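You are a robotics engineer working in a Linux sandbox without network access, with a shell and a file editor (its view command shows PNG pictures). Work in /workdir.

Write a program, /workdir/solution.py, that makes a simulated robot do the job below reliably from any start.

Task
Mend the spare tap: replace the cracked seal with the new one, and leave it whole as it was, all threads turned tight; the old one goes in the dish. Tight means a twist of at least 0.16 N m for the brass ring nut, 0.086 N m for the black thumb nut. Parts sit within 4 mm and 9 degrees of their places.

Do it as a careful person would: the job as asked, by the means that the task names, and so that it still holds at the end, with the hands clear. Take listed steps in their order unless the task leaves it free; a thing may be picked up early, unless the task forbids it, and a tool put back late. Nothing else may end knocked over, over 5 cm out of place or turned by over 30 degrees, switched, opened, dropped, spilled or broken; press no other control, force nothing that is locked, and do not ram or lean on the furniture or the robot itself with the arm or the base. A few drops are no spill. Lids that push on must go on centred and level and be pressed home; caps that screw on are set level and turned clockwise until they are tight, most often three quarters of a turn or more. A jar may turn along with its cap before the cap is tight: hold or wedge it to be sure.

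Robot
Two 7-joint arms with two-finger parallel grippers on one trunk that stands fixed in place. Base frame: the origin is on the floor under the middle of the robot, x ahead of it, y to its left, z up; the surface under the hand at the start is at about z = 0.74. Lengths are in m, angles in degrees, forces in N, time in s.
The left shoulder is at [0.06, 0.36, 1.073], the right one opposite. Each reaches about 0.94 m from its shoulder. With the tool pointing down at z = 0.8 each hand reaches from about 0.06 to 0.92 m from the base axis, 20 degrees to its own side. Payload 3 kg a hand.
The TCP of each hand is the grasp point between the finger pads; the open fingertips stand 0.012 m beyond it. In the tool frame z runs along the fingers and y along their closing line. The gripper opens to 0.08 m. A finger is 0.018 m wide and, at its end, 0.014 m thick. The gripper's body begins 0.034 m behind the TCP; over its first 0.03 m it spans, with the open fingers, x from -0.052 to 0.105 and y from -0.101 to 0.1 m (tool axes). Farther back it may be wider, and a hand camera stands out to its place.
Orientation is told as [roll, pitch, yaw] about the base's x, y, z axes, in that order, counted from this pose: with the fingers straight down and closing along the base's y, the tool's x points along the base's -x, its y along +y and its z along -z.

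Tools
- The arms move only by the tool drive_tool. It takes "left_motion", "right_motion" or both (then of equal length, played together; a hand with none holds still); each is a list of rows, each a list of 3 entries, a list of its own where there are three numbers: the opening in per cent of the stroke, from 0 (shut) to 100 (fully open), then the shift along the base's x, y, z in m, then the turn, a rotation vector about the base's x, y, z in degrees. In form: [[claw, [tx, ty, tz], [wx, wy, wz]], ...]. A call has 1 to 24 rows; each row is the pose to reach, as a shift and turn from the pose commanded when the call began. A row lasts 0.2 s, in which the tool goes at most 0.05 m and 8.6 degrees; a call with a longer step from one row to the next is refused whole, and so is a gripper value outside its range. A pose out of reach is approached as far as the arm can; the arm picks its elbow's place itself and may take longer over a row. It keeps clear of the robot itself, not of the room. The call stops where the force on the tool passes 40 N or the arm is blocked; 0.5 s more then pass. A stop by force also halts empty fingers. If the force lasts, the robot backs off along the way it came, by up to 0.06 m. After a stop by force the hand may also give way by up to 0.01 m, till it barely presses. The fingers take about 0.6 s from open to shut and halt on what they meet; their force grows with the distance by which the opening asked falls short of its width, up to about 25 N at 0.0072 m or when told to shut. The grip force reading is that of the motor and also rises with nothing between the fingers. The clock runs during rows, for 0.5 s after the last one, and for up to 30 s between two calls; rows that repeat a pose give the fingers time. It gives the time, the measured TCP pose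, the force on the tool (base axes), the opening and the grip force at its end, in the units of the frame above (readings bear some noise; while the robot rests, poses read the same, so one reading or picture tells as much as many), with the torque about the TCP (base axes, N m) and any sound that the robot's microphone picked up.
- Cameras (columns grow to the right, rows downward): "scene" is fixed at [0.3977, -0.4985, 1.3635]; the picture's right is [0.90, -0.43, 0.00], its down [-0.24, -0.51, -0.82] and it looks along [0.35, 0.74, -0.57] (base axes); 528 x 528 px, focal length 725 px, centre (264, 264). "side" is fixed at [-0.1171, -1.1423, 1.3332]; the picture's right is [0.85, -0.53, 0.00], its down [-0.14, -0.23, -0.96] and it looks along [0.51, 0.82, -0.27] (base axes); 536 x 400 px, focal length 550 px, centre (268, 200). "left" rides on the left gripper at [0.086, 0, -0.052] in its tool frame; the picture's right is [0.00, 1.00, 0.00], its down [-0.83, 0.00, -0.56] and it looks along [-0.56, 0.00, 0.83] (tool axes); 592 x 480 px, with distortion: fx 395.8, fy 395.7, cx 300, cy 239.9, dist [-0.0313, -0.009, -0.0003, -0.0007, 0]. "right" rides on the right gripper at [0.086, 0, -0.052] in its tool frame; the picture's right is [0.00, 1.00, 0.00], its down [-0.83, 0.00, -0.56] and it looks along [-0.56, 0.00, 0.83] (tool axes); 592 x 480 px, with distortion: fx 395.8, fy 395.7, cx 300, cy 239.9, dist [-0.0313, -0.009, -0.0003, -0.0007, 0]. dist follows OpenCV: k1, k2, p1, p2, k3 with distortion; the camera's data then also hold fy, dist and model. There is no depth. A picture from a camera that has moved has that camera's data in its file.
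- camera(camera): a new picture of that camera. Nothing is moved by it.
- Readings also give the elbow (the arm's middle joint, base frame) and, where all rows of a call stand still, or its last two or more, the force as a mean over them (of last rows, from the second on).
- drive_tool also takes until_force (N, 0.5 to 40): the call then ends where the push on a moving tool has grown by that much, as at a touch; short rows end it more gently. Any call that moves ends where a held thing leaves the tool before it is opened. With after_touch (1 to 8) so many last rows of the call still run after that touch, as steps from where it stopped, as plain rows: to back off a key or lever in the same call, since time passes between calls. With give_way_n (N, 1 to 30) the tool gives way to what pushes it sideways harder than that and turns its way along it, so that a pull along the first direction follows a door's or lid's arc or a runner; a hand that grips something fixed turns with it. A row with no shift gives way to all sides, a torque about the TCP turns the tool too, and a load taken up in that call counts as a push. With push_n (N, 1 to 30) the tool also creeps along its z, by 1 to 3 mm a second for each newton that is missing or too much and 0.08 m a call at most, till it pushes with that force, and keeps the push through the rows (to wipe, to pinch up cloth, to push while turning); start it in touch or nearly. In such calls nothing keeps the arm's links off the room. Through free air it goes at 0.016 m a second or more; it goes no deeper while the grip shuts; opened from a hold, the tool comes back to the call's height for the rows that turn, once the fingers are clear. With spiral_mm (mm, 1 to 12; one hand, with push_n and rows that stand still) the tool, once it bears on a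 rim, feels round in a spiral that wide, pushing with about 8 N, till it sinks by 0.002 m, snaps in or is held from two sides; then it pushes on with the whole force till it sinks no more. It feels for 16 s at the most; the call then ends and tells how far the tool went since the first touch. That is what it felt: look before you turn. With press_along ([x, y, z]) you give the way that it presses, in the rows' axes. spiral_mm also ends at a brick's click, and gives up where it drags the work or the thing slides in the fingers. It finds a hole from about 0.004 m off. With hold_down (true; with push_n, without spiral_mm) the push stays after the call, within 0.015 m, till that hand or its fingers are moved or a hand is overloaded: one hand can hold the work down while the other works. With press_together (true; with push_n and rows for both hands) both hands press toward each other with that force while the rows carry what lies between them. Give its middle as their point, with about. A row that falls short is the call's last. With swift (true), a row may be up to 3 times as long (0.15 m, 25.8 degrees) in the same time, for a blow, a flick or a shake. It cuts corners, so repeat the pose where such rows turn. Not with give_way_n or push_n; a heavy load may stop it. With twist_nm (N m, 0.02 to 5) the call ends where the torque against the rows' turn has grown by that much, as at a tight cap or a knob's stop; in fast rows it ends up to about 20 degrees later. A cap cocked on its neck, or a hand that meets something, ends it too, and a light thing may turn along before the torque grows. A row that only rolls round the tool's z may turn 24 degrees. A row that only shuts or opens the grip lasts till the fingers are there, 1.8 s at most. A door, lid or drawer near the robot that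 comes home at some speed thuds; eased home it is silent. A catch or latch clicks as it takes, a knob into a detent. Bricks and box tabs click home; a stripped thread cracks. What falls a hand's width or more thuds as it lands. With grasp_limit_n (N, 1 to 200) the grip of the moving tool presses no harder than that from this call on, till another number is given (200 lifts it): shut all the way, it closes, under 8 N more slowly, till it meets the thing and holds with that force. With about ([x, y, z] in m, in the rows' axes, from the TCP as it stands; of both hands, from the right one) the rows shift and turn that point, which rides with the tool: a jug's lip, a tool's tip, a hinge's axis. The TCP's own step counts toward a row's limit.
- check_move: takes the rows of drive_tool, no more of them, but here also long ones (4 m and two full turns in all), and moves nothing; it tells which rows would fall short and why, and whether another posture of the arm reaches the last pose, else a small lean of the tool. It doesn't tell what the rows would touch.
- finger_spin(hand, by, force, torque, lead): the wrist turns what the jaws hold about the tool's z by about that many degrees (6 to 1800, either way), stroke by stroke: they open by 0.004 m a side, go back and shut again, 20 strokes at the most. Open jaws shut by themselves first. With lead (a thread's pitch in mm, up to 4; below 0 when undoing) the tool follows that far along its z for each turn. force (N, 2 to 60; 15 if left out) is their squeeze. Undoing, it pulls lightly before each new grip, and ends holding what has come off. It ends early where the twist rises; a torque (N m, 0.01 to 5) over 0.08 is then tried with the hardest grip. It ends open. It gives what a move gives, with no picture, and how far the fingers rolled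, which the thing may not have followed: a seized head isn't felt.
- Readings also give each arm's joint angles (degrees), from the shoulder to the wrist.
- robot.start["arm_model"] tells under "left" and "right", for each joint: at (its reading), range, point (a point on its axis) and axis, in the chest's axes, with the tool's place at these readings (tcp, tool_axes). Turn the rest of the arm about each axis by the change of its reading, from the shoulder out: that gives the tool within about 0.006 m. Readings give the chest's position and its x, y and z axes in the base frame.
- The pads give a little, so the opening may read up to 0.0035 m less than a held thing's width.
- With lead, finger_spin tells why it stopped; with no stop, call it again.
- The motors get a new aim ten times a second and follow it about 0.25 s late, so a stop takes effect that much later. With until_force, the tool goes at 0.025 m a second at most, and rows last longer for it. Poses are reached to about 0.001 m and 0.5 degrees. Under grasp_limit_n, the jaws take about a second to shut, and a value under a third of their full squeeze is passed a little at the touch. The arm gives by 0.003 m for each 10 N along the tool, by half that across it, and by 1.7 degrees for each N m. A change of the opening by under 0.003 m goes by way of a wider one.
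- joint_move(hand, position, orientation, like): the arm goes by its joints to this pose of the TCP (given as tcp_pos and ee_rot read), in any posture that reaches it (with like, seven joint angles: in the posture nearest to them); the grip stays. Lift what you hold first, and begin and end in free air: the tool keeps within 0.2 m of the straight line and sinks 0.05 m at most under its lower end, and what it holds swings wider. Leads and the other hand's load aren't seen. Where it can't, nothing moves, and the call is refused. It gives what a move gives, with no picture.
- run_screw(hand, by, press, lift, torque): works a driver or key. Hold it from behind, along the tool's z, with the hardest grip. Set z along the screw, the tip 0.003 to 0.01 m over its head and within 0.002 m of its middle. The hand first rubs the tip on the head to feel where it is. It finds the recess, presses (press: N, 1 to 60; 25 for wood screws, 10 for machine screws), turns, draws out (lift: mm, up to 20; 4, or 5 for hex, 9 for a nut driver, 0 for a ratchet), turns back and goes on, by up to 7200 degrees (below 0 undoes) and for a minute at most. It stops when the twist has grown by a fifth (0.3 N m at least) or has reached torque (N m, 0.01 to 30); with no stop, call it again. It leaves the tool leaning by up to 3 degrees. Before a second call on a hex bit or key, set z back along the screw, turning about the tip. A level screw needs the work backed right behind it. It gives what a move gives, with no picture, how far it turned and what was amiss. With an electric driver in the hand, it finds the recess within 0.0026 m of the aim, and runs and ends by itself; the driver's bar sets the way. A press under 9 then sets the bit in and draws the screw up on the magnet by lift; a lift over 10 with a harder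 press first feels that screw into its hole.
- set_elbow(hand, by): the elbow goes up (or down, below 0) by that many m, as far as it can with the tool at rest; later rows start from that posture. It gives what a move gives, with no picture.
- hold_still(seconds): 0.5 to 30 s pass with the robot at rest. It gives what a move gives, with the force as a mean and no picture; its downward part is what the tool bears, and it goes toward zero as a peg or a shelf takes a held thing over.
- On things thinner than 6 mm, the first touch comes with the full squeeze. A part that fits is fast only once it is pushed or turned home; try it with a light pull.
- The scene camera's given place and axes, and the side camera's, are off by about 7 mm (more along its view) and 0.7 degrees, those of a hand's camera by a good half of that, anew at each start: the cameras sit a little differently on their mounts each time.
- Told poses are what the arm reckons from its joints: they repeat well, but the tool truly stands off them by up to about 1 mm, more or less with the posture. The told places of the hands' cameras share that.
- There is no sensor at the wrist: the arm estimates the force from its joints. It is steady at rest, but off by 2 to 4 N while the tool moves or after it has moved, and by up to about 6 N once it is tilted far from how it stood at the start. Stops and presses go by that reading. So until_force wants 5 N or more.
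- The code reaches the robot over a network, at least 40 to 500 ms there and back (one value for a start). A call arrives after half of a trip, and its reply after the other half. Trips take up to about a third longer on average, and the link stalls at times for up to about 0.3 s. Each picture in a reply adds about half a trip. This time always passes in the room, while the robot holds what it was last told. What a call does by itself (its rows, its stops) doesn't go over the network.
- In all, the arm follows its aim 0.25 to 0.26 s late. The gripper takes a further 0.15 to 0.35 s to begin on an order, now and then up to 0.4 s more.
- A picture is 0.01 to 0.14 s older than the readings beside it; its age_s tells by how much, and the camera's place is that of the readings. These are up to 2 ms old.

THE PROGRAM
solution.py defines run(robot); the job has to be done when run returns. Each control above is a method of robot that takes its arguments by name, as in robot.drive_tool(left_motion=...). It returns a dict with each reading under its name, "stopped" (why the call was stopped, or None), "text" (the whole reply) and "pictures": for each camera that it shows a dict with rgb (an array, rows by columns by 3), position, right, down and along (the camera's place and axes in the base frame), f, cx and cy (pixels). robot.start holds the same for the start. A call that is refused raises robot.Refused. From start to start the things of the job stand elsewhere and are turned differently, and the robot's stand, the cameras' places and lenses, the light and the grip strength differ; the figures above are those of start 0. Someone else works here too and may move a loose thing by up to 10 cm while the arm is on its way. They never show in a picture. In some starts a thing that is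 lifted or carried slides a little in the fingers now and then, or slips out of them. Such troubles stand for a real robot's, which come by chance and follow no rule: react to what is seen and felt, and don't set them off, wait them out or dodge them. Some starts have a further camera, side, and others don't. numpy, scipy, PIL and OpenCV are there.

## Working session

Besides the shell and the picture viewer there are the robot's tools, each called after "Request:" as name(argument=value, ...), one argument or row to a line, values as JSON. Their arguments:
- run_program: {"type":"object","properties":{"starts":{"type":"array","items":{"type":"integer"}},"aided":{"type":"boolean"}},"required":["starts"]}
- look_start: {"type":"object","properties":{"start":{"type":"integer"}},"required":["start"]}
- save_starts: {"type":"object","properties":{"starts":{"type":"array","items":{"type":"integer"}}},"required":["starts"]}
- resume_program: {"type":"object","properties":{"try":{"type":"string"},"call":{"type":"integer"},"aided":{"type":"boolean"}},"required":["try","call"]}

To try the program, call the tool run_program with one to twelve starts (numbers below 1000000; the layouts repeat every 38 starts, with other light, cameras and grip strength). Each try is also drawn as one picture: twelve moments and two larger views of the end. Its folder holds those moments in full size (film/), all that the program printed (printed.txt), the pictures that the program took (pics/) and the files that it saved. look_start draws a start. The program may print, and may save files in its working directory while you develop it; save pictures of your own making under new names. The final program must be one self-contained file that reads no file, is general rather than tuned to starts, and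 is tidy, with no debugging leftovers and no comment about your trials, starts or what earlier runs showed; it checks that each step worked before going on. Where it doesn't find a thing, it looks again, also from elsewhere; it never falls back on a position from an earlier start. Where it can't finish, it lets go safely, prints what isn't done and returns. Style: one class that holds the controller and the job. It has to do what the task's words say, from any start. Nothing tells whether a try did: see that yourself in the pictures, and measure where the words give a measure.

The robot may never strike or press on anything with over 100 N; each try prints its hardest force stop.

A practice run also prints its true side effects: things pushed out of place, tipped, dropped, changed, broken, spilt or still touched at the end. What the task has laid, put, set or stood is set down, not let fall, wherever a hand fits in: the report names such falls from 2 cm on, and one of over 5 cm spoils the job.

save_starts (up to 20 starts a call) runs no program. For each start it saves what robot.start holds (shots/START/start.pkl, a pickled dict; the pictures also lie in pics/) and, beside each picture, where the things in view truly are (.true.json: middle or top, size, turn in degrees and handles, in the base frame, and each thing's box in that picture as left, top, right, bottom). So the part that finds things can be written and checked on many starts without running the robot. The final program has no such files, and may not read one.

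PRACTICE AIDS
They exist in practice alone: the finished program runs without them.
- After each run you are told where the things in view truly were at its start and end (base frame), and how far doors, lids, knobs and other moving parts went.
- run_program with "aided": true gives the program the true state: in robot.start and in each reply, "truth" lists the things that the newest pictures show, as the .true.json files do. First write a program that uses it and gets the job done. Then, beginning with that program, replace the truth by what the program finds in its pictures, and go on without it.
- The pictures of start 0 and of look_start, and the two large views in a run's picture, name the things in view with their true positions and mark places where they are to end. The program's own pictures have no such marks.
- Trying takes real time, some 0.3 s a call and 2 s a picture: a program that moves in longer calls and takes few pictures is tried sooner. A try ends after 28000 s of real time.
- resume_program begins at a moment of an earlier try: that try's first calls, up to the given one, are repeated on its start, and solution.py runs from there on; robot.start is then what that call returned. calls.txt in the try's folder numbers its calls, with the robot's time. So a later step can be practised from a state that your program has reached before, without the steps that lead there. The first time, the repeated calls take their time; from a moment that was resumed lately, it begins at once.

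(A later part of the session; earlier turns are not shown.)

```bash
cd /workdir && sed -n 740,1040p src/c_job.py
```

```text
        where = self.work_stance(name, pose((self.home[name] if seated else seen)[:3, 3], yaw_of(seen)), hold.hand, yaw)
        if seated and tilt_of(hold.hand) > 35:
            where = nudged(where, self.post_offset(view))
        self.claw = 100 * hold.open / STROKE
        self.move(self.above_post(where) @ hold.hand, raised(where @ hold.hand, 0.02))
        self.feel(where @ hold.hand)
        if self.hand()[2, 3] > (where @ hold.hand)[2, 3] + 2.5 * MM:
            raise RuntimeError(f"the fingers do not get down round the {name}")
        if name in NUTS:
            self.undo(name)
            where = self.mounted[name]
        self.close_on(name, hold, where)
        clear = raised(self.aim, self.tap[2, 3] + CLEAR - where[2, 3])
        for _ in range(3):
            if not self.drive(course(self.aim, clear, 5 * MM), until_force=14):
                return
            self.wiggle(self.held_pose(), 5 * MM, 0.7 * MM, 0)
        self.mounted[name] = self.let_go()
        raise RuntimeError(f"the {name} does not come off")

    def undo(self, name):
        """Turn a nut off its thread, at whose very end it may jam until it is pulled."""
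        for _ in range(ATTEMPTS):
            reason = self.spin(name, -1200, torque=0.7)
            if "come off" in reason:
                return
            if reason:
                self.shut()
                if not self.resists_pull():
                    return
                self.set_opening(THINGS[name].grips[0].open)
        raise RuntimeError(f"the {name} does not come undone")

    def resists_pull(self):
        """Whether what the fingers hold stays down under a light pull."""
        level = self.hand()[2, 3]
        self.drive(course(self.aim, raised(self.aim, level + 4 * MM - self.aim[2, 3]), 2 * MM))
        resists = self.hand()[2, 3] - level < 2.6 * MM
        if resists:
            self.drive(course(self.aim, raised(self.aim, level - self.aim[2, 3]), 2 * MM))
        return resists

    def wiggle(self, start, rise, sway, twist):
        """Move the held part up or down while rocking it sideways in ever new directions."""
        count = 47
        poses = [nudged(start, np.r_[sway * (1, 0, -1, 0)[k % 4] * heading(20.5 * k) + rise * (k + 1) / count * UP,
                                     0, 0, np.radians(twist) * np.sin(k * np.pi / 6)]) for k in range(count)]
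        self.drive([p @ self.grasp for p in poses + [raised(start, rise)]])

    def lower_onto_post(self, name, sway):
        """Bring the held part down the post; tells whether it got all the way."""
        spec = THINGS[name]
        home = self.home[name]
        if name == "ring nut":
            home = pose(home[:3, 3], 60 - yaw_of(self.grasp))
        home = self.work_stance(name, home, self.grasp, 60 * (name in NUTS))
        self.travel(self.above_post(home) @ self.grasp)
        view = self.look()
        if not self.measure_grasp(view) or tilt_of(self.grasp @ np.linalg.inv(self.hold.hand)) > 12:
            self.park(self.hold)
            return False
        if name == "thumb nut" and self.shows_bore(view):
            print("  the thumb nut is upside down")
            self.turn_over()
            return False
        if tilt_of(self.grasp) > 35:
            home = nudged(home, self.post_offset(view))

        def at(height):
            return raised(home, (height - spec.seat) * MM)

        def height():
            return (self.held_pose()[2, 3] - self.tap[2, 3]) / MM

        top, bottom = spec.mouth
        self.move(at(STUD_TOP / MM + 8) @ self.grasp)
        self.feel(at(top) @ self.grasp)
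        if height() > top + 2:
            return False
        self.wiggle(at(top), (bottom - top) * MM, sway, 4 * (name == "handle"))
        if height() > max(bottom, spec.rest) + 2:
            return False
        for _ in range(3):
            if height() > spec.rest + 1:
                self.feel(at(spec.rest - 1) @ self.grasp)
            if height() < spec.rest + 2:
                self.measure_grasp(self.look())
                return height() < spec.rest + 2.2 and tilt_of(self.held_pose()) < 5
            self.wiggle(at(height()), -min(5, height() - spec.rest) * MM, 0.6 * sway, 0)
        return False

    def put_on_post(self, name):
        spec = THINGS[name]
        for sway in (1.3, 1.8, 1.0, 2.4, 1.5):
            self.fetch(name, spec.grips[0])
            if self.lower_onto_post(name, sway * MM) and (name not in NUTS or self.start_thread(name)):
                self.mounted[name] = self.let_go()
                return
            if self.held:
                self.move(raised(self.aim, max(0, self.tap[2, 3] + CLEAR - self.held_pose()[2, 3])))
        raise RuntimeError(f"the {name} does not go onto the post")

    def start_thread(self, name):
        """Give the held nut half a turn under light pressure; tells whether it then resists a light pull."""
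        start = self.aim @ np.linalg.inv(self.grasp)
        start[2, 3] = self.held_pose()[2, 3] - 1.2 * MM
        lead = THINGS[name].pitch * MM / 360
        self.drive([nudged(start, [0, 0, -lead * angle, 0, 0, -np.radians(angle)]) @ self.grasp
                    for angle in np.arange(7.5, 181, 7.5)])
        return self.resists_pull()

    def tighten(self, name):
        """Run a nut down with the fingers, and finish it with firm turns of the wrist."""
        spec = THINGS[name]
        hold = spec.grips[0]
        for _ in range(ATTEMPTS):
            height = self.grip_nut(name, 60)
            if height > 0.8 * MM:
                reason = ""
                while not reason and self.hand()[2, 3] > (self.home[name] @ hold.hand)[2, 3] - 1.5 * MM:
                    reason = self.spin(name, 720, torque=spec.twist, force=15)
                self.set_opening(hold.open)
                height = self.grip_nut(name, 60)
            if height < 2 * MM and self.proves_tight(name, height):
                return
        raise RuntimeError(f"the {name} does not get tight")

    def grip_nut(self, name, yaw):
        """Look at a nut on its thread and bring the open fingers round it; gives its height over its seat."""
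        hold = THINGS[name].grips[0]
        self.mounted[name] = pose([*self.tap[:2, 3], self.mounted[name][2, 3]], yaw_of(self.mounted[name]))
        where = self.work_stance(name, pose(self.mounted[name][:3, 3]), hold.hand, 0)
        self.claw = 100 * hold.open / STROKE
        self.move(raised(self.aim, max(0, where[2, 3] + 0.045 - self.aim[2, 3])))
        self.travel(raised(where @ hold.hand, 0.031))
        seen = self.see_mounted(self.look(), name)
        self.mounted[name] = pose([*self.tap[:2, 3], max(seen[2, 3], self.home[name][2, 3])], yaw_of(seen))
        where = self.work_stance(name, self.mounted[name], hold.hand, yaw)
        self.move(raised(where @ hold.hand, 0.025))
        self.feel(where @ hold.hand)
        return seen[2, 3] - self.home[name][2, 3]

    def wrench(self, name, angle, swing, **options):
        """Shut the fingers on a nut and turn them clockwise; tells whether the twist stopped them."""
        self.shut()
        stopped = self.drive(course(self.aim, self.aim @ pose(yaw=-angle), swing=swing), **options)
        self.set_opening(THINGS[name].grips[0].open)
        return bool(stopped)

    def proves_tight(self, name, height):
        """Whether a nut at this height over its seat stands firm against more than the twist asked for.

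        The wrist's torque reading is too coarse for small twists. So the ring nut is turned until the
        reading rises well beyond its error, and the thumb nut until the firmly shut fingers slip on
        it, which shows when it sinks much less than they have turned.
        """
        if name == "ring nut":
            return any(self.wrench(name, 47, 2, twist_nm=PLAIN_TWIST) for _ in range(4))
        start = self.aim
        for _ in range(3):
            self.move(start)
            self.wrench(name, 180, 8)
        return height - self.grip_nut(name, 0) < 0.6 * MM

    def check_seat(self, name):
        """Back off and see that a part sits as it did at the start."""
        self.move(raised(self.aim, self.tap[2, 3] + CLEAR + 0.025 - self.aim[2, 3]))
        view = self.view_post() if tilt_of(self.aim) > 35 else self.look()
        seen = self.mounted[name] = self.see_mounted(view, name)
        turned = THINGS[name].turn == 360 and abs(wrapped(yaw_of(seen) - yaw_of(self.home[name]))) > 6
        return self.is_seated(name, seen) and tilt_of(seen) < (10 if name == "handle" else 5) and not turned

    # ------------------------------------------------------------ the job

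    def remove(self, name):
        if name in self.lost:
            self.search(name)
        if name in self.mounted:
            self.take_from_post(name)
        if self.held:
            self.park(*[RIM_GRIP] * (name == "old seal"))
        else:
            self.astray.append(name)

    def gather(self):
        """Lay aside the parts that fell on their way, now that the bare post leaves the hand most room."""
        while self.astray:
            name = self.astray[-1]
            if name in self.lost:
                self.search(name)
            if self.held or self.pick(name, THINGS[name].grips):
                self.park(THINGS[name].grips[0])
            self.astray.pop()

    def place_in_dish(self):
        """The pose for the pinched seal in the dish, with the fingers along its length if there is room."""
        dish, obstacles = self.lying["dish"], self.obstacles("dish")
        options = []
        for yaw in range(0, 360, 10):
            across = abs(np.cos(np.radians(yaw)))
            where = pose(dish[:3, 3] + DISH_FLOOR * UP, yaw_of(dish) + yaw) @ pose((0, -(2 + 8 * across ** 2) * MM, 0))
            spare = room(obstacles, placed(where @ self.grasp, hand_points(RIM_GRIP.open)))
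            if spare and self.reachable(where @ self.grasp):
                options.append((where, min(spare, 12 * MM) - 8 * MM * across))
        if not options:
            raise RuntimeError("the hand does not get into the dish")
        return best(options)[0]

    def old_seal_in_dish(self):
        """Look at the dish, and tell whether the old seal lies flat in it."""
        dish = self.locate("dish")
        seal = self.confirm(self.look(), "old seal", dish)
        return self.note("old seal", seal) and tilt_of(seal) < 7 and np.linalg.norm((seal - dish)[:2, 3]) < 0.025

    def discard_old_seal(self):
        name = "old seal"
        self.fetch(name, RIM_GRIP)
        for _ in range(ATTEMPTS):
            dish = self.lying["dish"] if "dish" in self.lying else self.locate("dish")
            where = self.place_in_dish()
            self.travel(raised(where @ self.grasp, HOVER + 0.02))
            seen = self.confirm(self.look(), "dish", dish)
            if not self.note("dish", seen):
                self.locate("dish")
            elif gap(seen, dish)[0] < 6 and abs(wrapped(yaw_of(seen) - yaw_of(dish), 180)) < 6:
                break
        else:
            raise RuntimeError("the dish does not stay where it was seen")
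        if not (self.set_down(nudged(where, [*(seen - dish)[:2, 3], 0, 0, 0, 0])) and self.old_seal_in_dish()):
            raise RuntimeError("the old seal did not get into the dish")

    def check_dish(self):
        if self.held or not self.old_seal_in_dish():
            self.discard_old_seal()

    def install(self, name):
        if name not in self.mounted:
            self.put_on_post(name)
        if name in NUTS:
            self.tighten(name)
        if not self.check_seat(name):
            self.take_from_post(name)
            raise RuntimeError(f"the {name} did not sit right")

    def back_off(self):
        """Raise the hand out of whatever it was doing."""
        self.aim = self.hand()
        if not self.held and self.claw < 100 * self.width() / STROKE + 5:
            self.set_opening(self.width() + 0.012)
        table = TABLE_HEIGHT if self.tap is None else self.tap[2, 3]
        self.drive(course(self.aim, raised(self.aim, max(0, table + TRAVEL - self.aim[2, 3])), 0.01), until_force=20)

    def persist(self, action, *names):
        """Do a step, and take it up again from what is seen whatever goes wrong; tells whether it got done."""
        for attempt in range(ATTEMPTS):
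            try:
                if attempt:
                    self.back_off()
                action(*names)
                return True
            except Exception as trouble:
                print(f"  {trouble}")
        return False

    def withdraw(self):
        self.back_off()
        if self.held:
            self.park()
            self.back_off()
        self.set_opening(STROKE)
        clear = pose((0.5, 0.3, TABLE_HEIGHT + 0.32))
        self.move(clear) if self.tap is None else self.travel(clear)

    def run(self):
        """Do the steps in turn. A failure at the dish does not end the job, as the last step takes it up again."""
        steps = [("find the tap", self.survey), ("plan where to lay the parts", self.reserve_places)]
        steps += [(f"take off the {name}", self.remove, name) for name in STACK]
        steps += [("clear round the tap", self.gather), ("take off the old seal", self.remove, "old seal"),
                  ("put the old seal in the dish", self.persist, self.discard_old_seal)]
        steps += [(f"fit the {name}", self.install, name) for name in ["new seal"] + STACK[::-1]]
        steps += [("see that the old seal is still in the dish", self.check_dish)]
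        self.move_right_hand_aside()
        for index, (label, *step) in enumerate(steps):
            print(label)
            if not self.persist(*step):
                print("Not done: " + "; ".join(later[0] for later in steps[index:]))
                break
        else:
            print("The tap is mended.")
        if not self.persist(self.withdraw):
            print("Not done: move the hand clear")


def run(robot):
    TapMender(robot).run()
```

```bash
cd /workdir && cat src/a_geom.py; cat src/z_dev.py mk.sh; cat off.py; cat u5.py; cat kin.py
```

```text
"""Mends the spare tap: takes it apart, swaps the seal and builds it up again.

The left hand does the work and finds everything with its own camera, by fitting edge models of
the parts to the pictures. A pose is a 4 x 4 matrix in the base frame. Hand poses have z up the
wrist and the camera on the -x side, so that the identity is "fingers straight down".
"""
from itertools import cycle
from types import SimpleNamespace

import cv2
import numpy as np
from scipy.optimize import least_squares
from scipy.spatial import cKDTree
from scipy.spatial.transform import Rotation

MM = 0.001
UP = np.array([0.0, 0.0, 1.0])


# ---------------------------------------------------------------- poses

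def pose(position=(0, 0, 0), yaw=0.0, lean=0.0):
    matrix = np.eye(4)
    matrix[:3, :3] = Rotation.from_euler("yz", [lean, yaw], degrees=True).as_matrix()
    matrix[:3, 3] = position
    return matrix


def nudged(matrix, step):
    """The pose shifted by step[:3] (m) and turned about its origin by step[3:] (rad)."""
    result = matrix.copy()
    result[:3, 3] += step[:3]
    result[:3, :3] = cv2.Rodrigues(np.asarray(step[3:], float))[0] @ matrix[:3, :3]
    return result


def raised(matrix, by):
    return nudged(matrix, [0, 0, by, 0, 0, 0])


def placed(matrix, points):
    return np.asarray(points, float) @ matrix[:3, :3].T + matrix[:3, 3]


def yaw_of(matrix):
    """The turn about the vertical, counted within the span that the left wrist can roll through."""
    return wrapped(np.degrees(np.arctan2(-matrix[0, 1], matrix[1, 1])) + 50) - 50


def tilt_of(matrix):
    return np.degrees(np.arccos(np.clip(matrix[2, 2], -1, 1)))


def heading(degrees):
    angle = np.radians(degrees)
    return np.stack([np.cos(angle), np.sin(angle), np.zeros_like(angle)], -1)


def wrapped(degrees, period=360.0):
    return (degrees + period / 2) % period - period / 2


def unit(vectors):
    return vectors / (np.linalg.norm(vectors, axis=-1, keepdims=True) + 1e-12)


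def rotation_between(start, end):
    return Rotation.from_matrix(end[:3, :3] @ start[:3, :3].T).as_rotvec(degrees=True)


def gap(first, second):
    """Distance (mm) and angle (degrees) between two poses."""
    return np.linalg.norm(first[:3, 3] - second[:3, 3]) / MM, np.linalg.norm(rotation_between(first, second))


def course(start, end, stride=0.04, swing=8.0):
    """Poses from start to end, at most stride (m) and swing (degrees) apart."""
    ends = np.array([[*p[:3, 3], yaw_of(p), *rotation_between(pose(), pose(yaw=-yaw_of(p)) @ p)] for p in (start, end)])
    change = ends[1] - ends[0]
    count = int(max(np.linalg.norm(change[:3]) / stride, np.linalg.norm(change[3:]) / swing)) + 1
    return [pose(row[:3], row[3]) @ nudged(pose(), [0, 0, 0, *np.radians(row[4:])])
            for row in np.linspace(*ends, count + 1)[1:]]


# ---------------------------------------------------------------- edge models
# A model has one row per edge point: place, tangent, the normals of the two faces that meet
# there, and whether the edge is sharp (else it shows only as an outline). Sizes are in mm.

def circle(radius, height, x=0.0, y=0.0, count=48):
    return radius * heading(np.arange(count) * 360.0 / count) + [x, y, height]


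def polygon(corners, height, spacing=2.5):
    corners = np.array([(x, y, height) for x, y in corners], float)
    sides = zip(corners, np.roll(corners, -1, 0))
    return np.vstack([np.linspace(a, b, max(1, round(np.linalg.norm(b - a) / spacing)), endpoint=False)
                      for a, b in sides])


def rectangle(length, width, height, x=0.0, corner=0.0, spacing=2.5):
    turns = np.linspace(0, 90, 4) if corner else [0]
    corners = [(x + sx * (length / 2 - corner), sy * (width / 2 - corner)) + corner * heading(start + turn)[:2]
               for start, sx, sy in ((0, 1, 1), (90, -1, 1), (180, -1, -1), (270, 1, -1)) for turn in turns]
    return polygon(corners, height, spacing)


def loft(*loops, rims=True):
    """Edges of the surface through anticlockwise loops, given up the outside and in over the top."""
    loops = np.array(loops) * MM
    along = np.roll(loops, -1, 1) - loops
    middle = loops + along / 2
    faces = unit(np.cross(along[:-1] + along[1:], np.diff(middle, axis=0)))
    top, sharp = np.tile(UP, (loops.shape[1], 1)), np.ones((loops.shape[1], 1))
    bore = len(faces) and loops[-1, 0, 2] < loops[-2, 0, 2]
    beside = [faces[0] if len(faces) else top, *faces, faces[-1] if bore else top]
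    rows = [np.hstack([middle[k], unit(along[k]), beside[k], beside[k + 1], sharp])
            for k in range(len(loops) if rims else 0)]
    for lower, upper, face in zip(loops, loops[1:], faces):
        before = np.roll(face, 1, 0)
        crease = np.sum(face * before, 1, keepdims=True) < 0.75
        count = int(np.linalg.norm(upper[0] - lower[0]) / (2.5 * MM))
        rows += [np.hstack([lower + (upper - lower) * (k + 0.5) / count, unit(upper - lower), face, before, crease])
                 for k in range(count)]
    return np.vstack(rows)


def lathe(*profile):
    return loft(*[circle(radius, height) for radius, height in profile])


def pipe(radius, *course):
    """Outline of a pipe whose middle runs through these (x, z) points."""
    rows = []
    for a, b in zip(course, course[1:]):
        a, b = np.array([a[0], 0.0, a[1]]), np.array([b[0], 0.0, b[1]])
        section = circle(radius, 0, count=32) @ np.array([np.cross([0, 1, 0], unit(b - a)), [0, 1, 0], unit(b - a)])
        rows.append(loft(a + section, b + section, rims=False))
    return np.vstack(rows)


def visible(model, where, eye):
    """Places and tangents of the model's edges that face an eye."""
    sight = (eye - where[:3, 3]) @ where[:3, :3] - model[:, :3]
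    first, second = (np.sum(sight * model[:, k:k + 3], 1) > 0 for k in (6, 9))
    shown = model[np.where(model[:, 12] > 0, first | second, first ^ second)]
    return shown[:, :3], shown[:, 3:6]


# ---------------------------------------------------------------- pictures

def make_view(picture):
    """A picture with its camera and the gradients of its brightness and colour."""
    told = np.eye(4)
    told[:3, :3] = Rotation.from_matrix(np.array([picture[k] for k in ("right", "down", "along")]).T).as_matrix()
    told[:3, 3] = picture["position"]
    logs = np.log(cv2.GaussianBlur(picture["rgb"].astype(np.float32), (0, 0), 0.8) + 16)
    colour = logs @ np.float32([[0.33, 0.5, 0.25], [0.34, 0, -0.5], [0.33, -0.5, 0.25]])
    slopes = np.dstack([cv2.Scharr(colour, -1, 1, 0), cv2.Scharr(colour, -1, 0, 1)]) / 32
    grain = float(np.percentile(np.linalg.norm(slopes, axis=2), 25))
    return SimpleNamespace(told=told, camera=told, colour=colour, slopes=slopes, faint=max(0.008, 2.5 * grain),
                           focal=np.array([picture["f"], picture.get("fy", picture["f"])]),
                           centre=np.array([picture["cx"], picture["cy"]]),
                           lens=picture.get("dist", np.zeros(5)), clear=np.ones(colour.shape[:2], np.float32))


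def project(view, points, camera=None):
    camera = view.camera if camera is None else camera
    local = (points - camera[:3, 3]) @ camera[:3, :3]
    x, y = np.moveaxis(np.clip(local[..., :2] / np.maximum(local[..., 2:], 1e-6), -1.2, 1.2), -1, 0)
    k1, k2, p1, p2, k3 = view.lens
    r = x * x + y * y
    gain = 1 + r * (k1 + r * (k2 + r * k3))
    bent = [x * gain + 2 * p1 * x * y + p2 * (r + 2 * x * x), y * gain + p1 * (r + 2 * y * y) + 2 * p2 * x * y]
    return np.stack(bent, -1) * view.focal + view.centre


def sample(image, pixels):
    pixels = np.asarray(pixels, np.float32)
    if image.ndim == 3 and image.shape[2] > 4:
        return np.concatenate([sample(np.ascontiguousarray(half), pixels) for half in np.dsplit(image, 2)], -1)
    if pixels.ndim == 2:
        return sample(image, pixels[None])[0]
    return cv2.remap(image, pixels[..., 0], pixels[..., 1], cv2.INTER_LINEAR)


def crossings(view, pixels, normals, reach):
    """Strength and offset of the picture's edges that cross each normal within reach pixels."""
    offsets = np.arange(-reach - 1, reach + 2, dtype=float)
    line = pixels[:, None] + offsets[:, None] * normals[:, None]
    slopes = sample(view.slopes, line)
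    nx, ny = normals[:, :1, None], normals[:, 1:, None]
    across = np.linalg.norm(slopes[..., :3] * nx + slopes[..., 3:] * ny, axis=2)
    along = np.linalg.norm(slopes[..., 3:] * nx - slopes[..., :3] * ny, axis=2)
    before, here, after = across[:, :-2], across[:, 1:-1], across[:, 2:]
    peak = (here > before) & (here >= after)
    strength = peak * here ** 2 / (here ** 2 + view.faint ** 2 + 9 * along[:, 1:-1] ** 2)
    shift = np.clip(0.5 * (after - before) / np.maximum(2 * here - before - after, 1e-9), -0.5, 0.5)
    return strength * sample(view.clear, line[:, 1:-1]), offsets[1:-1] + shift


def align(views, model, state, spread, search=True):
    """Fit a model to the views' edges; gives the unknowns and the share of edges that are met.

    state(unknowns) gives the model's pose and each view's camera. The unknowns start at zero and
    are expected within their spread.
    """
    spread, found = np.asarray(spread, float), np.zeros(len(spread))
    random = np.random.default_rng(0)
    for stage, blur in enumerate((2.0, 1.5, 1.0, 0.8)):
        states = [state(found + step) for step in np.vstack([0 * spread, np.diag(spread * 0.01)])]
        lines, in_view = [], 0.0
        for k, view in enumerate(views):
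            where, camera = states[0][0], states[0][1][k]
            points, tangents = visible(model, where, camera[:3, 3])
            pixels = project(view, placed(where, points), camera)
            inside = sample(view.clear, pixels) > 0.99
            in_view = max(in_view, inside.mean())
            if inside.sum() >= 8:
                points, tangents, pixels = points[inside], tangents[inside], pixels[inside]
                ahead = project(view, placed(where, points + tangents * 1e-4), camera)
                normals = unit(ahead - pixels) @ [[0, 1], [-1, 0]]
                moves = [np.sum((project(view, placed(w, points), c[k]) - pixels) * normals, 1) for w, c in states[1:]]
                lines.append((view, pixels, normals, np.array(moves).T * 100))
        if not lines:
            return found, 0.0
        jacobian = np.vstack([line[3] for line in lines])
        wide = search and stage < 2
        scale = (1.0, 0.3)[stage] if wide else 0.0
        reach = int(np.clip(2.2 * scale * np.percentile(np.linalg.norm(jacobian, axis=1), 90), 5, 45))
        strength, offset = (np.vstack(part) for part in zip(*[crossings(*line[:3], reach) for line in lines]))
        prior = found / spread
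        guesses = np.zeros((1, len(spread)))
        if wide:
            guesses = best_guesses(strength, jacobian, prior, scale, blur, random)
        step, share, _ = max((settle(strength, offset, jacobian, prior, guess, blur) for guess in guesses),
                             key=lambda result: result[2])
        found = found + step * spread
    return found, share * min(1.0, in_view / 0.7)


def best_guesses(strength, jacobian, prior, scale, blur, random):
    """A few promising steps, from random trials that close in on the best ones."""
    reach = strength.shape[1] // 2
    offsets = np.arange(-reach, reach + 1)
    table = np.max(strength[:, None, :] * np.exp(-0.5 * ((offsets[:, None] - offsets) / blur) ** 2), axis=2)
    rows = np.arange(len(table))
    whiten = np.linalg.cholesky(np.linalg.inv(jacobian.T @ jacobian / len(table) / (2 * blur) ** 2
                                              + np.eye(len(prior)) / (0.5 * scale) ** 2))

    def worth(steps):
        columns = np.clip(np.rint(steps @ jacobian.T).astype(int) + reach, 0, 2 * reach)
        return table[rows, columns].mean(1) - 0.004 * np.sum((steps + prior) ** 2, 1)

    steps = random.normal(size=(1500, len(prior))) * scale * random.uniform(0.2, 1.0, (1500, 1))
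    steps = steps[np.argsort(-worth(steps))[:24]]
    for size in (1.0, 0.7, 0.5):
        trials = steps[:, None] + random.normal(size=(len(steps), 24, len(prior))) @ whiten.T * size
        trials[:, 0] = steps
        steps = trials[np.arange(len(steps)), worth(trials.reshape(-1, len(prior))).reshape(len(steps), -1).argmax(1)]
    return steps[np.argsort(-worth(steps))[:5]]


def settle(strength, offset, jacobian, prior, step, blur):
    """Robust least squares from a step to the nearest edges."""
    for _ in range(8):
        pull = strength * np.exp(-0.5 * ((offset - (jacobian @ step)[:, None]) / blur) ** 2)
        weight = pull.max(1)
        target = np.sum(pull ** 2 * offset, 1) / (np.sum(pull ** 2, 1) + 1e-12)
        weighted = jacobian.T * weight / (2 * blur) ** 2
        step = np.linalg.solve(weighted @ jacobian + np.eye(len(step)), weighted @ target - prior)
    return step, weight.mean(), weight.mean() - 0.004 * np.sum((step + prior) ** 2)


def fit(views, model, guess, spread, search=True):
    """The model's pose near a guess; spread is in mm and degrees for the six freedoms."""
    spread = np.r_[np.array(spread[:3]) * MM, np.radians(spread[3:])]
    free = np.eye(6)[:, spread > 0]
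    cameras = [view.camera for view in views]
    found, share = align(views, model, lambda x: (nudged(guess, free @ x), cameras), spread[spread > 0], search)
    return nudged(guess, free @ found), share


def best(fits):
    return max(fits, key=lambda result: result[1])


def scan(view, model, centre, radius, yaws, count):
    """Likely poses of a model that stands upright within radius of centre, best first."""
    cell = 1.25 * MM
    level = model[(np.abs(model[:, 5]) < 0.1) & (model[:, 12] > 0) & (np.maximum(model[:, 8], model[:, 11]) > 0.9)]
    level = level[level[:, 2] > level[:, 2].max() - 3.5 * MM]
    height = level[:, 2].mean()
    half = int(np.abs(level[:, :2]).max() * 1.42 / cell) + 2
    steps = np.arange(-half - int(radius / cell), half + int(radius / cell) + 1) * cell
    grid = np.stack([*np.meshgrid(steps, steps, indexing="ij"), np.full((len(steps),) * 2, height)], -1) + centre
    pixels = project(view, grid)
    flat = sample(cv2.GaussianBlur(view.colour, (0, 0), 0.7), pixels)
    gx, gy = cv2.Scharr(flat, -1, 0, 1) / 32, cv2.Scharr(flat, -1, 1, 0) / 32
    gain = cv2.erode(sample(view.clear, pixels), np.ones((5, 5))) / (np.sum(gx * gx + gy * gy, 2) + 4 * view.faint ** 2)
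    field = [np.sum(gy * gy - gx * gx, 2) * gain, np.sum(-2 * gx * gy, 2) * gain]
    scores, turns = np.full(gain.shape, -1.0), np.zeros(gain.shape)
    for yaw in yaws:
        cells = tuple(np.rint(placed(pose(yaw=yaw), level[:, :3])[:, :2] / cell).astype(int).T + half)
        doubled = 2 * (np.arctan2(level[:, 4], level[:, 3]) + np.radians(yaw))
        score = 0
        for channel, weights in zip(field, (np.cos(doubled), np.sin(doubled))):
            kernel = np.zeros((2 * half + 1,) * 2, np.float32)
            np.add.at(kernel, cells, weights / len(level))
            score = score + cv2.filter2D(channel, -1, kernel, borderType=cv2.BORDER_CONSTANT)
        turns[score > scores] = yaw
        scores = np.maximum(scores, score)
    scores[np.linalg.norm(grid[..., :2] - centre[:2], axis=2) > radius] = -1
    peaks = np.argwhere((scores == cv2.dilate(scores, np.ones((7, 7)))) & (scores > 0.15))
    peaks = peaks[np.argsort(-scores[tuple(peaks.T)])[:count]]
    return [pose(grid[i, j] - height * UP, turns[i, j]) for i, j in peaks]


def table_spot(view, height):
    """Where the middle of the picture meets a level surface."""
    eye, along = view.camera[:3, 3], view.camera[:3, 2]
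    return eye + along * (height - eye[2]) / along[2]


def table_hue(view):
    """The hue of the upper middle of a picture, where the table lies when the hand is before the tap."""
    return np.median(view.colour[100:240, 150:450, 1:], (0, 1))


def bare_table(view, grey):
    """Mask of the picture's largest smooth patch that has the table's hue."""
    smooth = cv2.GaussianBlur(view.colour, (0, 0), 1.5)
    slope = np.linalg.norm(np.dstack([cv2.Scharr(smooth, -1, 1, 0), cv2.Scharr(smooth, -1, 0, 1)]), axis=2) / 32
    plain = (slope < 0.022) & (np.linalg.norm(smooth[..., 1:] - grey, axis=2) < 0.075) & (view.clear > 0)
    return largest_patch(cv2.morphologyEx(plain.astype(np.uint8), cv2.MORPH_OPEN, np.ones((5, 5)))).astype(np.float32)


def largest_patch(mask):
    _, labels, sizes, _ = cv2.connectedComponentsWithStats(mask, connectivity=4)
    return mask * (labels == np.argmax(np.r_[0, sizes[1:, cv2.CC_STAT_AREA]]))


import pickle as _pk, sys as _sys, time as _time
_LOG = open('log.txt', 'w')
_VIEWS = [0]
def _l(*a):
    print(*a, file=_LOG); _LOG.flush()
def _f(x, k=1): return '[' + ' '.join(f'{v:.{k}f}' for v in x) + ']'
def _p(W): return _f(W[:3, 3] * 1e3) + f' y{yaw_of(W):.1f} t{tilt_of(W):.1f}'
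_KEY = {'new seal': 'new seal', 'old seal': 'cracked seal', 'spout': 'swivel spout', 'ring nut': 'brass ring nut', 'dome': 'chrome dome', 'handle': 'chrome handle', 'thumb nut': 'black thumb nut', 'dish': 'dish'}
def _who(n=2):
    f = _sys._getframe(n); out = []
    while f and len(out) < 3:
        if f.f_code.co_name not in ('drive', '<listcomp>', 'persist', 'run', 'call', '_fit', '<genexpr>'): out.append(f.f_code.co_name)
        f = f.f_back
    return '<'.join(out)
class _Proxy:
    def __init__(s, r):
        s.r = r; s.start = r.start; s.Refused = r.Refused; s.n = 0; s.seen = {}; s.rec = open('rec.pkl', 'wb'); s.dump('start', {}, r.start)
    def dump(s, name, kw, rep):
        rep = dict(rep); P = {}
        for k, p in (rep.get('pictures') or {}).items():
            if k == 'left' and name == 'camera': P[k] = {**p, 'rgb': cv2.imencode('.png', p['rgb'])[1]}
        rep['pictures'] = P
        _pk.dump((name, kw, rep), s.rec); s.rec.flush()
    def __getattr__(s, name):
        def call(**kw):
            s.n += 1
            try: rep = getattr(s.r, name)(**kw)
            except Exception as e:
                _l(f'#{s.n} {name} REFUSED {e}'); raise
            s.dump(name, kw, rep)
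            o = {k: (len(v) if 'motion' in k else v) for k, v in kw.items() if k not in ('hand', 'camera')}
            o = ' '.join(f'{k[:5]}={v}' for k, v in o.items())
            if name == 'camera': _VIEWS[0] = s.n; _l(f"#{s.n} LOOK {_who()}")
            else:
                ex = [l for l in rep['text'].split('\n') if l.startswith(('heard', 'fingers rolled'))]
                _l(f"#{s.n} {rep['time']:.0f}s {_who()} {o} p{_f(np.array(rep['left_tcp_pos'])*1e3)} r{_f(rep['left_ee_rot'])} F{_f(rep['left_contact_force'],0)} Tz{rep['left_wrist_torque'][2]:.2f} w{rep['left_grip_width']*1e3:.1f} {ex or ''} {('STOP ' + rep['stopped'][:90]) if rep['stopped'] else ''}")
            T = rep.get('truth') or []
            for t in (T['things'] if isinstance(T, dict) else T):
                if 'centre' in t:
                    v = (tuple(t['centre']), t.get('yaw'), t.get('tilt'))
                    if s.seen.get(t['name'], v if t['name'] not in _KEY.values() else None) != v: _l(f"      T {t['name']} {_f(np.array(t['centre'])*1e3,0)} y{t.get('yaw')} t{t.get('tilt')} foot {t.get('foot_top_z', [0])[0]}")
                    s.seen[t['name']] = v
            return rep
        return call
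_fit0 = fit
_NAMES = {id(v): k for k, v in globals().items() if isinstance(v, np.ndarray)}
def _fit(views, model, guess, spread, search=True):
    W, q = _fit0(views, model, guess, spread, search)
    w = _who()
    if not w.startswith(('survey', 'find_plate')) and (q > 0.22 or not w.startswith('spot')): _l(f"      fit {w.split('<')[0]} {_NAMES.get(id(model))} {_p(W)} q{q:.2f} d{_f((W - guess)[:3, 3]*1e3)}")
    return W, q
fit = _fit
def print(*a, file=None, _print=print):
    if file is None: _print('==', *a, file=_LOG); _LOG.flush()
    _print(*a, file=file)
def run(robot):
    m = TapMender(_Proxy(robot)); t = _time.time(); c = _time.process_time()
    try: m.run()
    finally:
        _l('tap', m.tap is not None and _p(m.tap), 'mount', _f(m.mount[:3, 3] * 1e3), {k: _p(v) for k, v in m.home.items() if k in ('handle', 'spout')})
        print(f"real {_time.time()-t:.0f}s cpu {_time.process_time()-c:.0f}s sim {m.reading['time']:.0f}s calls {m.robot.n}")
#!/bin/bash
cd /workdir
cat src/a_geom.py src/b_models.py src/c_job.py > core.py
if [ "$1" = final ]; then cp core.py solution.py; else cat core.py src/z_dev.py $1 > solution.py; fi
python3 -m pyflakes core.py 2>/dev/null; python3 -c "import core"
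"""Offline state from the saved pictures of a final-build run."""
import core, numpy as np, pickle, os
from core import *
from pv import saved, nums
CAM = np.eye(4); CAM[:3, :3] = np.array([[0, 1, 0], [0.83, 0, 0.56], [0.56, 0, -0.83]]).T
CAM[:3, :3] = Rotation.from_matrix(CAM[:3, :3]).as_matrix(); CAM[:3, 3] = [-0.086, 0, 0.052]
def reply(run, n, width):
    p = saved(run, n); told = make_view(p).told
    H = told @ np.linalg.inv(CAM)
    return {'left_tcp_pos': H[:3, 3], 'left_ee_rot': Rotation.from_matrix(H[:3, :3]).as_euler('xyz', degrees=True), 'left_grip_width': width, 'pictures': {'left': p}}
class Fake:
    def __init__(s, run): s.run = run; s.ns = nums(run)[1:]; s.k = 0; s.width = 0.08; s.start = reply(run, 0, 0.08)
    def camera(s, **kw):
        s.k += 1; return reply(s.run, s.ns[s.k - 1], s.width)
def state(run):
    m = TapMender(Fake(run)); f = f'/workdir/v/{run}.pkl'
    if os.path.exists(f): m.__dict__.update(pickle.load(open(f, 'rb')))
    else:
        m.move = m.travel = m.touch_tap = lambda *a: None
        m.survey(); pickle.dump({k: v for k, v in m.__dict__.items() if k in ('mount', 'grey', 'tap', 'home', 'mounted', 'lying', 'clutter', 'ground', 'bench', 'brink')}, open(f, 'wb'))
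    return m
def view(m, n, width=0.02):
    m.robot.k = m.robot.ns.index(n); m.robot.width = width; return m.look()
def P(W): return 'None' if W is None else f"[{W[0,3]*1e3:.1f} {W[1,3]*1e3:.1f} {W[2,3]*1e3:.1f}] y{yaw_of(W):.0f} t{tilt_of(W):.0f}"
def draw(m, n, v, items):
    im = saved(m.robot.run, n)['rgb'][..., ::-1].copy(); im = cv2.resize(im, None, fx=2, fy=2, interpolation=cv2.INTER_CUBIC)
    for model, W, col in items:
        for x, y in project(v, placed(W, visible(model, W, v.camera[:3, 3])[0])): cv2.circle(im, (int(2 * x + 0.5), int(2 * y + 0.5)), 1, col, -1)
    return im
if __name__ == '__main__':
    import sys
    for r in sys.argv[1:]:
        m = state(r); print(r, P(m.tap), {k: P(v) for k, v in m.lying.items()}, m.reading['left_ee_rot'], flush=True)
from off import *
data=pickle.load(open('v/held.pkl','rb'))
band=np.array([(14.3,y,z) for y in np.arange(-4,4.1,1) for z in np.arange(6.5,10.1,0.5)])*MM
for tag,v,W,s in data:
    out=[]
    for dz in (0,-0.5,0.5):
        px=project(v,placed(W,band+[0,0,dz*MM])); g=np.linalg.norm(sample(v.slopes,px),axis=1); out.append(round(float(g.mean()),3))
    print(tag,out,round(v.faint,3))
def tumbled(model, angles, shift):
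    rows = model.copy()
    rows[:, :12] = Rotation.from_euler("xy", angles, degrees=True).apply(model[:, :12].reshape(-1, 3)).reshape(-1, 12)
    rows[:, :3] += np.array(shift) * MM
    return rows
face=lathe((14.3,0),(14.3,6)); 
hub=np.vstack([tumbled(np.vstack([loft(circle(14.3,0),circle(14.3,6),rims=False),loft(circle(14.3,6)),loft(rectangle(9.7,9.7,6,spacing=1.5))]),(r,0),(0,0,14.3)) for r in (90,-90)])
lev=tumbled(loft(rectangle(68,7.3,-7.8,x=47.7),rectangle(68,7.3,7.8,x=47.7)),(0,4.5),(0,0,14.3))
EDGE=np.vstack([hub,lev])
E2=tumbled(HANDLE,(90,4.5),(0,5.5,14.3)); E3=tumbled(HANDLE,(-90,4.5),(0,-5.5,14.3))
m=state('042_start322'); G=pose((0.798,0.212,0.7555),-135); ims=[]
for n in (76,78,101,108,133,135,137,139,142):
    v=view(m,n); R=[fit([v],M,G,(3,3,0.7,0,0,4)) for M in (HANDLE,EDGE,E2,E3)]
    print(n,[(P(w),round(float(s),2)) for w,s in R],'arm',round(float(fit([v],LEVER,R[1][0],(0.5,0.5,0.5,0,0,0.5),search=False)[1]),2),round(float(fit([v],lev,R[1][0],(0.5,0.5,0.5,0,0,0.5),search=False)[1]),2))
    if n in (76,108,139):
        im=draw(m,n,v,[(EDGE,R[1][0],(0,255,0))]); c=(project(v,placed(R[1][0],[[0.03,0,0.01]]))[0]*2).astype(int); im=np.pad(im,((200,200),(200,200),(0,0))); ims.append(im[c[1]:c[1]+400,c[0]:c[0]+400])
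cv2.imwrite('tmp.png',np.hstack(ims))
import numpy as np, pickle
from scipy.spatial.transform import Rotation as Rot
from scipy.optimize import least_squares
DOWN = np.diag([-1.0, 1.0, -1.0])
st=pickle.load(open('/workdir/shots/1/start.pkl','rb'))
M=st['arm_model']['left']; chest=np.array(st['chest position'])
AT=np.array(M['at']); RG=np.array(M['range']); PT=np.array(M['point']); AX=np.array(M['axis']); AX/=np.linalg.norm(AX,axis=1)[:,None]
def fk(q):
    R=np.eye(3); t=np.zeros(3); J=[]
    Rs=Rot.from_rotvec(AX*np.radians(np.array(q)-AT)[:,None]).as_matrix()
    for i in range(7):
        J.append((R@PT[i]+t+chest,R@AX[i]))
        t=t+R@(PT[i]-Rs[i]@PT[i]); R=R@Rs[i]
    return R@np.array(M['tcp'])+t+chest, R@np.array(M['tool_axes']).T, J
def lean(heading,tilt):
    "fingers point along heading; camera side up"
    return (Rot.from_euler('z',heading+180,degrees=True)*Rot.from_euler('y',tilt,degrees=True)).as_matrix()
def ik(p,R,q0,w=0.002):
    def f(q):
        pp,RR,_=fk(q)
        return np.r_[(pp-p)*100,Rot.from_matrix(RR@(R@DOWN).T).as_rotvec()*20,w*(q-q0)*np.array([.3,.3,1,.3,.3,.3,.1])]
    r=least_squares(f,np.clip(q0,RG[:,0]+6,RG[:,1]-6),bounds=(RG[:,0]+5,RG[:,1]-5))
    return r.x,np.linalg.norm(r.fun[:6])
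if __name__=='__main__':
    np.set_printoptions(precision=0,suppress=True,linewidth=150)
    print((lean(0,50)@DOWN).round(2).tolist())
    for p in ([0.795,0.115,0.785],[0.845,0.215,0.785],[0.795,0.215,0.89],[0.78,0.35,0.756],[0.68,0.15,0.756]):
        for h in (-90,-60,-40,-20,0,20,40,60,90):
            q,e=ik(np.array(p),lean(h,50),np.array([15,45,0,90,0,20,(h-180+15) if h>-50 else h+195.]))
            print(p,h,q,round(e,2))
```

```bash
cd /workdir && cat src/y_grips.py src/y_thumb.py src/y_stress.py sub.py lg.sh t8.py; ls; ls runs 2>/dev/null | tail -30
```

```text
def run(robot):
    p = _Proxy(robot); m = TapMender(p)
    rng = np.random.default_rng(int(p.start['pictures']['scene']['rgb'].sum()) % 100000)
    m.move_right_hand_aside()
    if not m.persist(m.survey): return
    m.reserve_places()
    for name in STACK:
        if not m.persist(m.remove, name): return
    m.persist(m.gather)
    def label(name, k):
        h = THINGS[name].grips[k]
        return f'{name} {k} at{_f(h.hand[:3, 3] * 1e3, 0)} y{yaw_of(h.hand):.0f} lean{Rotation.from_matrix(h.hand[:3, :3]).as_euler("ZYX", degrees=True)[1]:.0f}'
    def test(name, k):
        hold = THINGS[name].grips[k]; n0 = p.n
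        try:
            if not m.pick(name, [hold]):
                _l('>> TEST', label(name, k), 'BLOCKED' if m.missed else 'NOROOM'); m.missed.clear(); return
            w = m.width(); g = m.grasp.copy(); m.measure_grasp(m.look()); d = gap(np.linalg.inv(g), np.linalg.inv(m.grasp))
            n1 = p.n
            m.park(THINGS[name].grips[0])
            _l('>> TEST', label(name, k), f'OK w{w*1e3:.1f} off {d[0]:.1f} {d[1]:.1f} calls {n1 - n0} {p.n - n1}')
        except RuntimeError as e:
            _l('>> TEST', label(name, k), 'FAIL', e); m.missed.clear()
            m.persist(lambda: (m.back_off(), m.fetch(name, THINGS[name].grips[0]), m.park()))
    def wall(name):
        k = {'dome': 5, 'ring nut': 5, 'thumb nut': 5, 'new seal': 5}[name]; hold = THINGS[name].grips[k]
        if not m.pick(name, [hold]): return
        C = m.clutter[(m.clutter[:, 0] > m.tap[0, 3] + 0.04) & (m.clutter[:, 1] > m.tap[1, 3] + 0.1)]
        foot = np.median([C[C[:, 1] == y, 0].min() for y in np.unique(C[:, 1])]); r = np.abs(THINGS[name].model[:, :2]).max()
        for y in rng.permutation(np.arange(0.13, 0.27, 0.01)):
            where = pose((foot - r - 0.004, m.tap[1, 3] + y, m.tap[2, 3]), -yaw_of(m.grasp))
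            obs = m.obstacles(name, slope=BACK_SLOPE)
            if m.reachable(where @ m.grasp) and room(obs, placed(where @ m.grasp, hand_points(hold.open))) and all(np.linalg.norm((o - where)[:2, 3]) > 0.07 for o in m.lying.values()): break
        else:
            _l('>> WALL', name, 'no place'); m.park(); return
        m.set_down(where); n0 = p.n; m.back_off()
        ok = m.persist(m.fetch, name, THINGS[name].grips[0])
        _l('>> WALL', name, _p(where), 'foot', round(foot, 3), ok, 'calls', p.n - n0)
        if m.held: m.park(THINGS[name].grips[0])
    names = ['new seal', 'spout', 'ring nut', 'dome', 'handle', 'thumb nut', 'spout', 'handle']
    done = 0
    for _ in range(60):
        name = names[rng.integers(len(names))]; k = int(rng.integers(1, len(THINGS[name].grips)))
        if name not in m.lying or m.held or m.choose_grasp(name, [THINGS[name].grips[k]]) is None: continue
        test(name, k); done += 1
        if done == 9: break
    name = ['dome', 'ring nut', 'thumb nut', 'new seal'][rng.integers(4)]
    try: wall(name)
    except RuntimeError as e: _l('>> WALL', name, 'FAIL', e)
    m.persist(m.withdraw)
    _l('tap', _p(m.tap))


class _Drop(_Proxy):
    armed = False
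    def drive_tool(s, **kw):
        call = _Proxy.__getattr__(s, 'drive_tool'); m = s.m; rows = kw.get('left_motion')
        if s.armed and m.held and rows and len(rows) > 4:
            s.armed = False; k = int(s.rng.integers(1, len(rows) * 0.7))
            wide = min(100, 100 * (m.width() + 0.008) / STROKE)
            part = rows[:k] + [[wide, *r[1:]] for r in rows[k:k + 3]]
            part += [[wide, *part[-1][1:]]] * (k + 3 - len(part))
            _l(f'>> DROP {m.held} at row {k} of {len(rows)}')
            print(f'  >> dropping the {m.held}')
            call(left_motion=part)
            rep = dict(call(left_motion=[[0, [0, 0, 0], [0, 0, 0]]]))
            rep['stopped'] = 'the held thing left the tool; the commanded pose is now the measured one'
            return rep
        return call(**kw)
def run(robot):
    p = _Drop(robot); m = p.m = TapMender(p); t = _time.time(); c = _time.process_time()
    p.rng = np.random.default_rng(int(p.start['pictures']['scene']['rgb'].sum()) % 100000)
    name = 'thumb nut'
    def nosearch(n): raise ValueError('lost')
    m.search = nosearch
    def up():
        for _ in range(3):
            m.fetch(name, THUMB_GRIPS[0])
            m.travel(m.above_post(m.work_stance(name, m.home[name], m.grasp, 60)) @ m.grasp)
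            view = m.look(); m.measure_grasp(view)
            if not m.shows_bore(view): return
            print('  upside down'); m.turn_over()
        raise RuntimeError('not righted')
    m.move_right_hand_aside(); m.survey(); m.reserve_places(); m.remove(name)
    for k in range(3):
        print('cycle', k)
        up(); m.turn_over()
    _l('tap', _p(m.tap))


SEED = 0
RATE = 0.014
class _Stress(_Proxy):
    def setup(s, m):
        s.m = m; s.done = set(); s.rng = np.random.default_rng(SEED + int(s.start['pictures']['scene']['rgb'].sum()) % 100000)
    def drive_tool(s, **kw):
        call = _Proxy.__getattr__(s, 'drive_tool'); m = s.m; rows = kw.get('left_motion'); who = _who(1)
        f = _sys._getframe(1); names = []
        while f: names.append(f.f_code.co_name); f = f.f_back
        key = (m.held, 'install' in names)
        lift = names[1] == 'take_from_post'
        if m.held and rows and key not in s.done and (names[1] == 'move' or lift) and s.rng.random() < RATE * len(rows) * (0.3 if lift else 1):
            s.done.add(key); k = int(s.rng.integers(0, len(rows))); k = min(k, 16)
            wide = min(100, 100 * (m.width() + 0.008) / STROKE)
            part = rows[:k] + [[wide, *r[1:]] for r in rows[k:k + 3]]
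            part += [[wide, *part[-1][1:]]] * (k + 3 - len(part))
            _l(f'>> DROP {m.held} at row {k} of {len(rows)} in {names[1:4]}')
            print(f'  >> dropping the {m.held}')
            call(left_motion=part)
            rep = dict(call(left_motion=[[0, [0, 0, 0], [0, 0, 0]]]))
            rep['stopped'] = 'the held thing left the tool; the commanded pose is now the measured one'
            return rep
        return call(**kw)
def run(robot):
    p = _Stress(robot); m = TapMender(p); p.setup(m); t = _time.time(); c = _time.process_time()
    try: m.run()
    finally:
        _l('tap', m.tap is not None and _p(m.tap), 'mount', _f(m.mount[:3, 3] * 1e3))
        print(f"real {_time.time()-t:.0f}s cpu {_time.process_time()-c:.0f}s sim {m.reading['time']:.0f}s calls {m.robot.n}")
def sub(path, pairs):
    s=open(path).read()
    for a,b in pairs:
        assert s.count(a)==1,(s.count(a),a)
        s=s.replace(a,b)
    open(path,'w').write(s)
def between(path,a,b,new):
    s=open(path).read(); assert s.count(a)==1,(s.count(a),a); i=s.index(a); j=s.index(b,i+1); open(path,'w').write(s[:i]+new+s[j:])
#!/bin/bash
# lg.sh run from to
grep -v "fit spot" /workdir/runs/$1/log.txt | sed -n "/$2/,/${3:-ZZZZ}/p" | sed 's/<<module>//; s/<_run_code//; s/stopped in row/row/; s/(left hand): the force on the tool changed by as much as was asked.*/touch/; s/left_=/n/; s/until=7.0//; s/measure_grasp/mg/; s/      / /; s/\.0\b//g; s/ foot / f/; s/chrome //; s/black //; s/brass //; s/swivel //; s/  */ /g; s/<[a-z_]*<[a-z_]* / /' | cut -c1-${W:-150}
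from mapv import *
import json,glob
def truth(s):
    T={}
    for f in glob.glob(f'/workdir/shots/{s}/pics/*.true.json'):
        d=json.load(open(f)); d=d['things'] if isinstance(d,dict) else d
        for t in d: T[t['name']]=t
    return T
def layout(s):
    m=load('030_start0'); T=truth(s); tap=np.r_[T['black thumb nut']['centre'][:2],0.74]; d=tap-m.tap[:3,3]; d[2]=0
    m.bench=m.bench+d; m.ground=cKDTree(m.ground.data+d[:2])
    wall=np.stack(np.meshgrid([0.09,0.1],np.arange(-.36,.3,.01),np.arange(0,.17,.02)),-1).reshape(-1,3)+tap
    m.clutter=np.vstack([m.clutter+d,wall]); m.bench=m.bench[m.bench[:,0]<tap[0]+0.045]; m.tap=pose(tap); m.brink=tap[0]-0.248; m.reserved={}
    for D in (m.home,m.mounted):
        for k in D: D[k]=nudged(D[k],[*d,0,0,0])
    dish=T.get('dish') or T.get('dish inside')
    if dish is not None and 'centre' not in dish: dish={**dish,'centre':dish.get('top') or dish.get('position'),'yaw':dish.get('yaw',-90)}
    if dish is None or 'new seal' not in T: return None
    m.lying={'dish':pose([*dish['centre'][:2],.74],dish['yaw']),'new seal':pose([*T['new seal']['centre'][:2],.74])}
    return m
def gr(m,n,hs):
    c=m.choose_grasp(n,hs)
    return (0,None) if c is None else (room(m.obstacles(n),placed(c[0]@c[1].hand,hand_points(c[1].open))),c[1])
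def sim(m):
    t=time.time(); m.reserve_places(); R={}; X=[]; snap=None
    for n in STACK+['old seal']:
        h=THINGS[n].grips[0]; m.mounted.pop(n)
        w=m.choose_place(n,h.hand,h,*[RIM_GRIP]*(n=='old seal')); X.append(np.round((w-m.tap)[:2,3]*1e3).astype(int).tolist()); R[n[:3]]=(room(m.obstacles(n),placed(w,THINGS[n].model[:,:3])),room(m.obstacles(n),placed(w@h.hand,hand_points(h.open)))); m.lying[n]=w
    snap=plot(m,[m.reserved['seal']])[100:460,120:800]
    R['rim']=(gr(m,'old seal',[RIM_GRIP])[0],); m.lying.pop('old seal'); m.grasp=RIM_GRIP.hand
    w=m.place_in_dish(); R['dish']=(room(m.obstacles('dish'),placed(w@m.grasp,hand_points(RIM_GRIP.open))),gap(w,raised(m.lying['dish'],.004))[0]*MM)
    r,_=gr(m,'new seal',SEAL_GRIPS[:1]); r2,h=gr(m,'new seal',SEAL_GRIPS); R['new']=(r,r2,tilt_of(h.hand)*MM if h else -1)
    if not r and h is not None:
        w=m.choose_place('new seal',h.hand,h,SEAL_GRIPS[0]); m.lying['new seal']=w; R['lean']=(gr(m,'new seal',SEAL_GRIPS[:1])[0],)
    m.lying.pop('new seal'); m.mounted={k:m.home[k] for k in STACK[1:]}; m.lying={'dish':m.lying['dish']}; h=THUMB_GRIPS[0]; X.append(np.round((m.choose_place('thumb nut',h.hand,h,*TIP_GRIPS)-m.tap)[:2,3]*1e3).astype(int).tolist())
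    return str(X).replace(' ','')+' '+' '.join(k+':'+'/'.join(str(round(x*1e3)) for x in v) for k,v in R.items())+f' {time.time()-t:.0f}s',snap
if __name__=='__main__':
    ims=[]
    for s in eval(sys.argv[1]):
        m=layout(s)
        if m is None: print(s,'no truth'); continue
        tap=m.tap[:2,3]; pre=f"{s} {tap} seal{np.round((m.lying['new seal'][:2,3]-tap)*1e3)} dish{np.round((m.lying['dish'][:2,3]-tap)*1e3)}"
        try: r,im=sim(m); ims.append(im); print(pre,r,flush=True)
        except RuntimeError as e: print(pre,e,flush=True)
    pickle.dump(ims,open(sys.argv[2],'wb'))
a.pkl
a.txt
b.pkl
b.txt
base.py
base2.py
cal.pkl
cal1.pkl
core.py
corr1.npy
drops.py
e1.py
e10.py
e11.py
e12.py
e13.py
e14.py
e15.py
e16.py
e17.py
e18.py
e19.py
e2.py
e3.py
e4.py
e5.py
e6.py
e7.py
e8.py
e9.py
final_040.py
final_042.py
geo.py
hv.pkl
kin.py
lg.sh
log.txt
m.png
mapv.py
mk.sh
mont.py
o1.txt
o2.txt
off.py
p.py
pics
pv.py
rec.py
replay.py
rot.py
runs
scores.py
shots
slides.py
solution.py
src
src_030
src_032
src_034
src_038
src_039
src_040
src_042
start0
sub.py
summ.py
t1.py
t10.py
t11.py
t12.py
t13.py
t14.py
t15.py
t16.py
t17.py
t18.py
t19.py
t2.py
t20.py
t21.py
t22.py
t23.py
t24.py
t25.py
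t26.py
t27.py
t28.py
t3.py
t4.py
t5.py
t6.py
t7.py
t8.py
t9.py
tmp.png
tv.pkl
u1.py
u2.py
u3.py
u4.py
u5.py
v
vt.py
040_start314
040_start315
040_start316
040_start317
040_start318
040_start319
041_start16
041_start17
041_start18
041_start20
041_start21
041_start23
041_start24
041_start316
041_start319
041_start36
042_start320
042_start321
042_start322
042_start323
042_start324
042_start325
042_start326
042_start327
042_start328
042_start329
042_start330
042_start331
043_start328
044_start328
```

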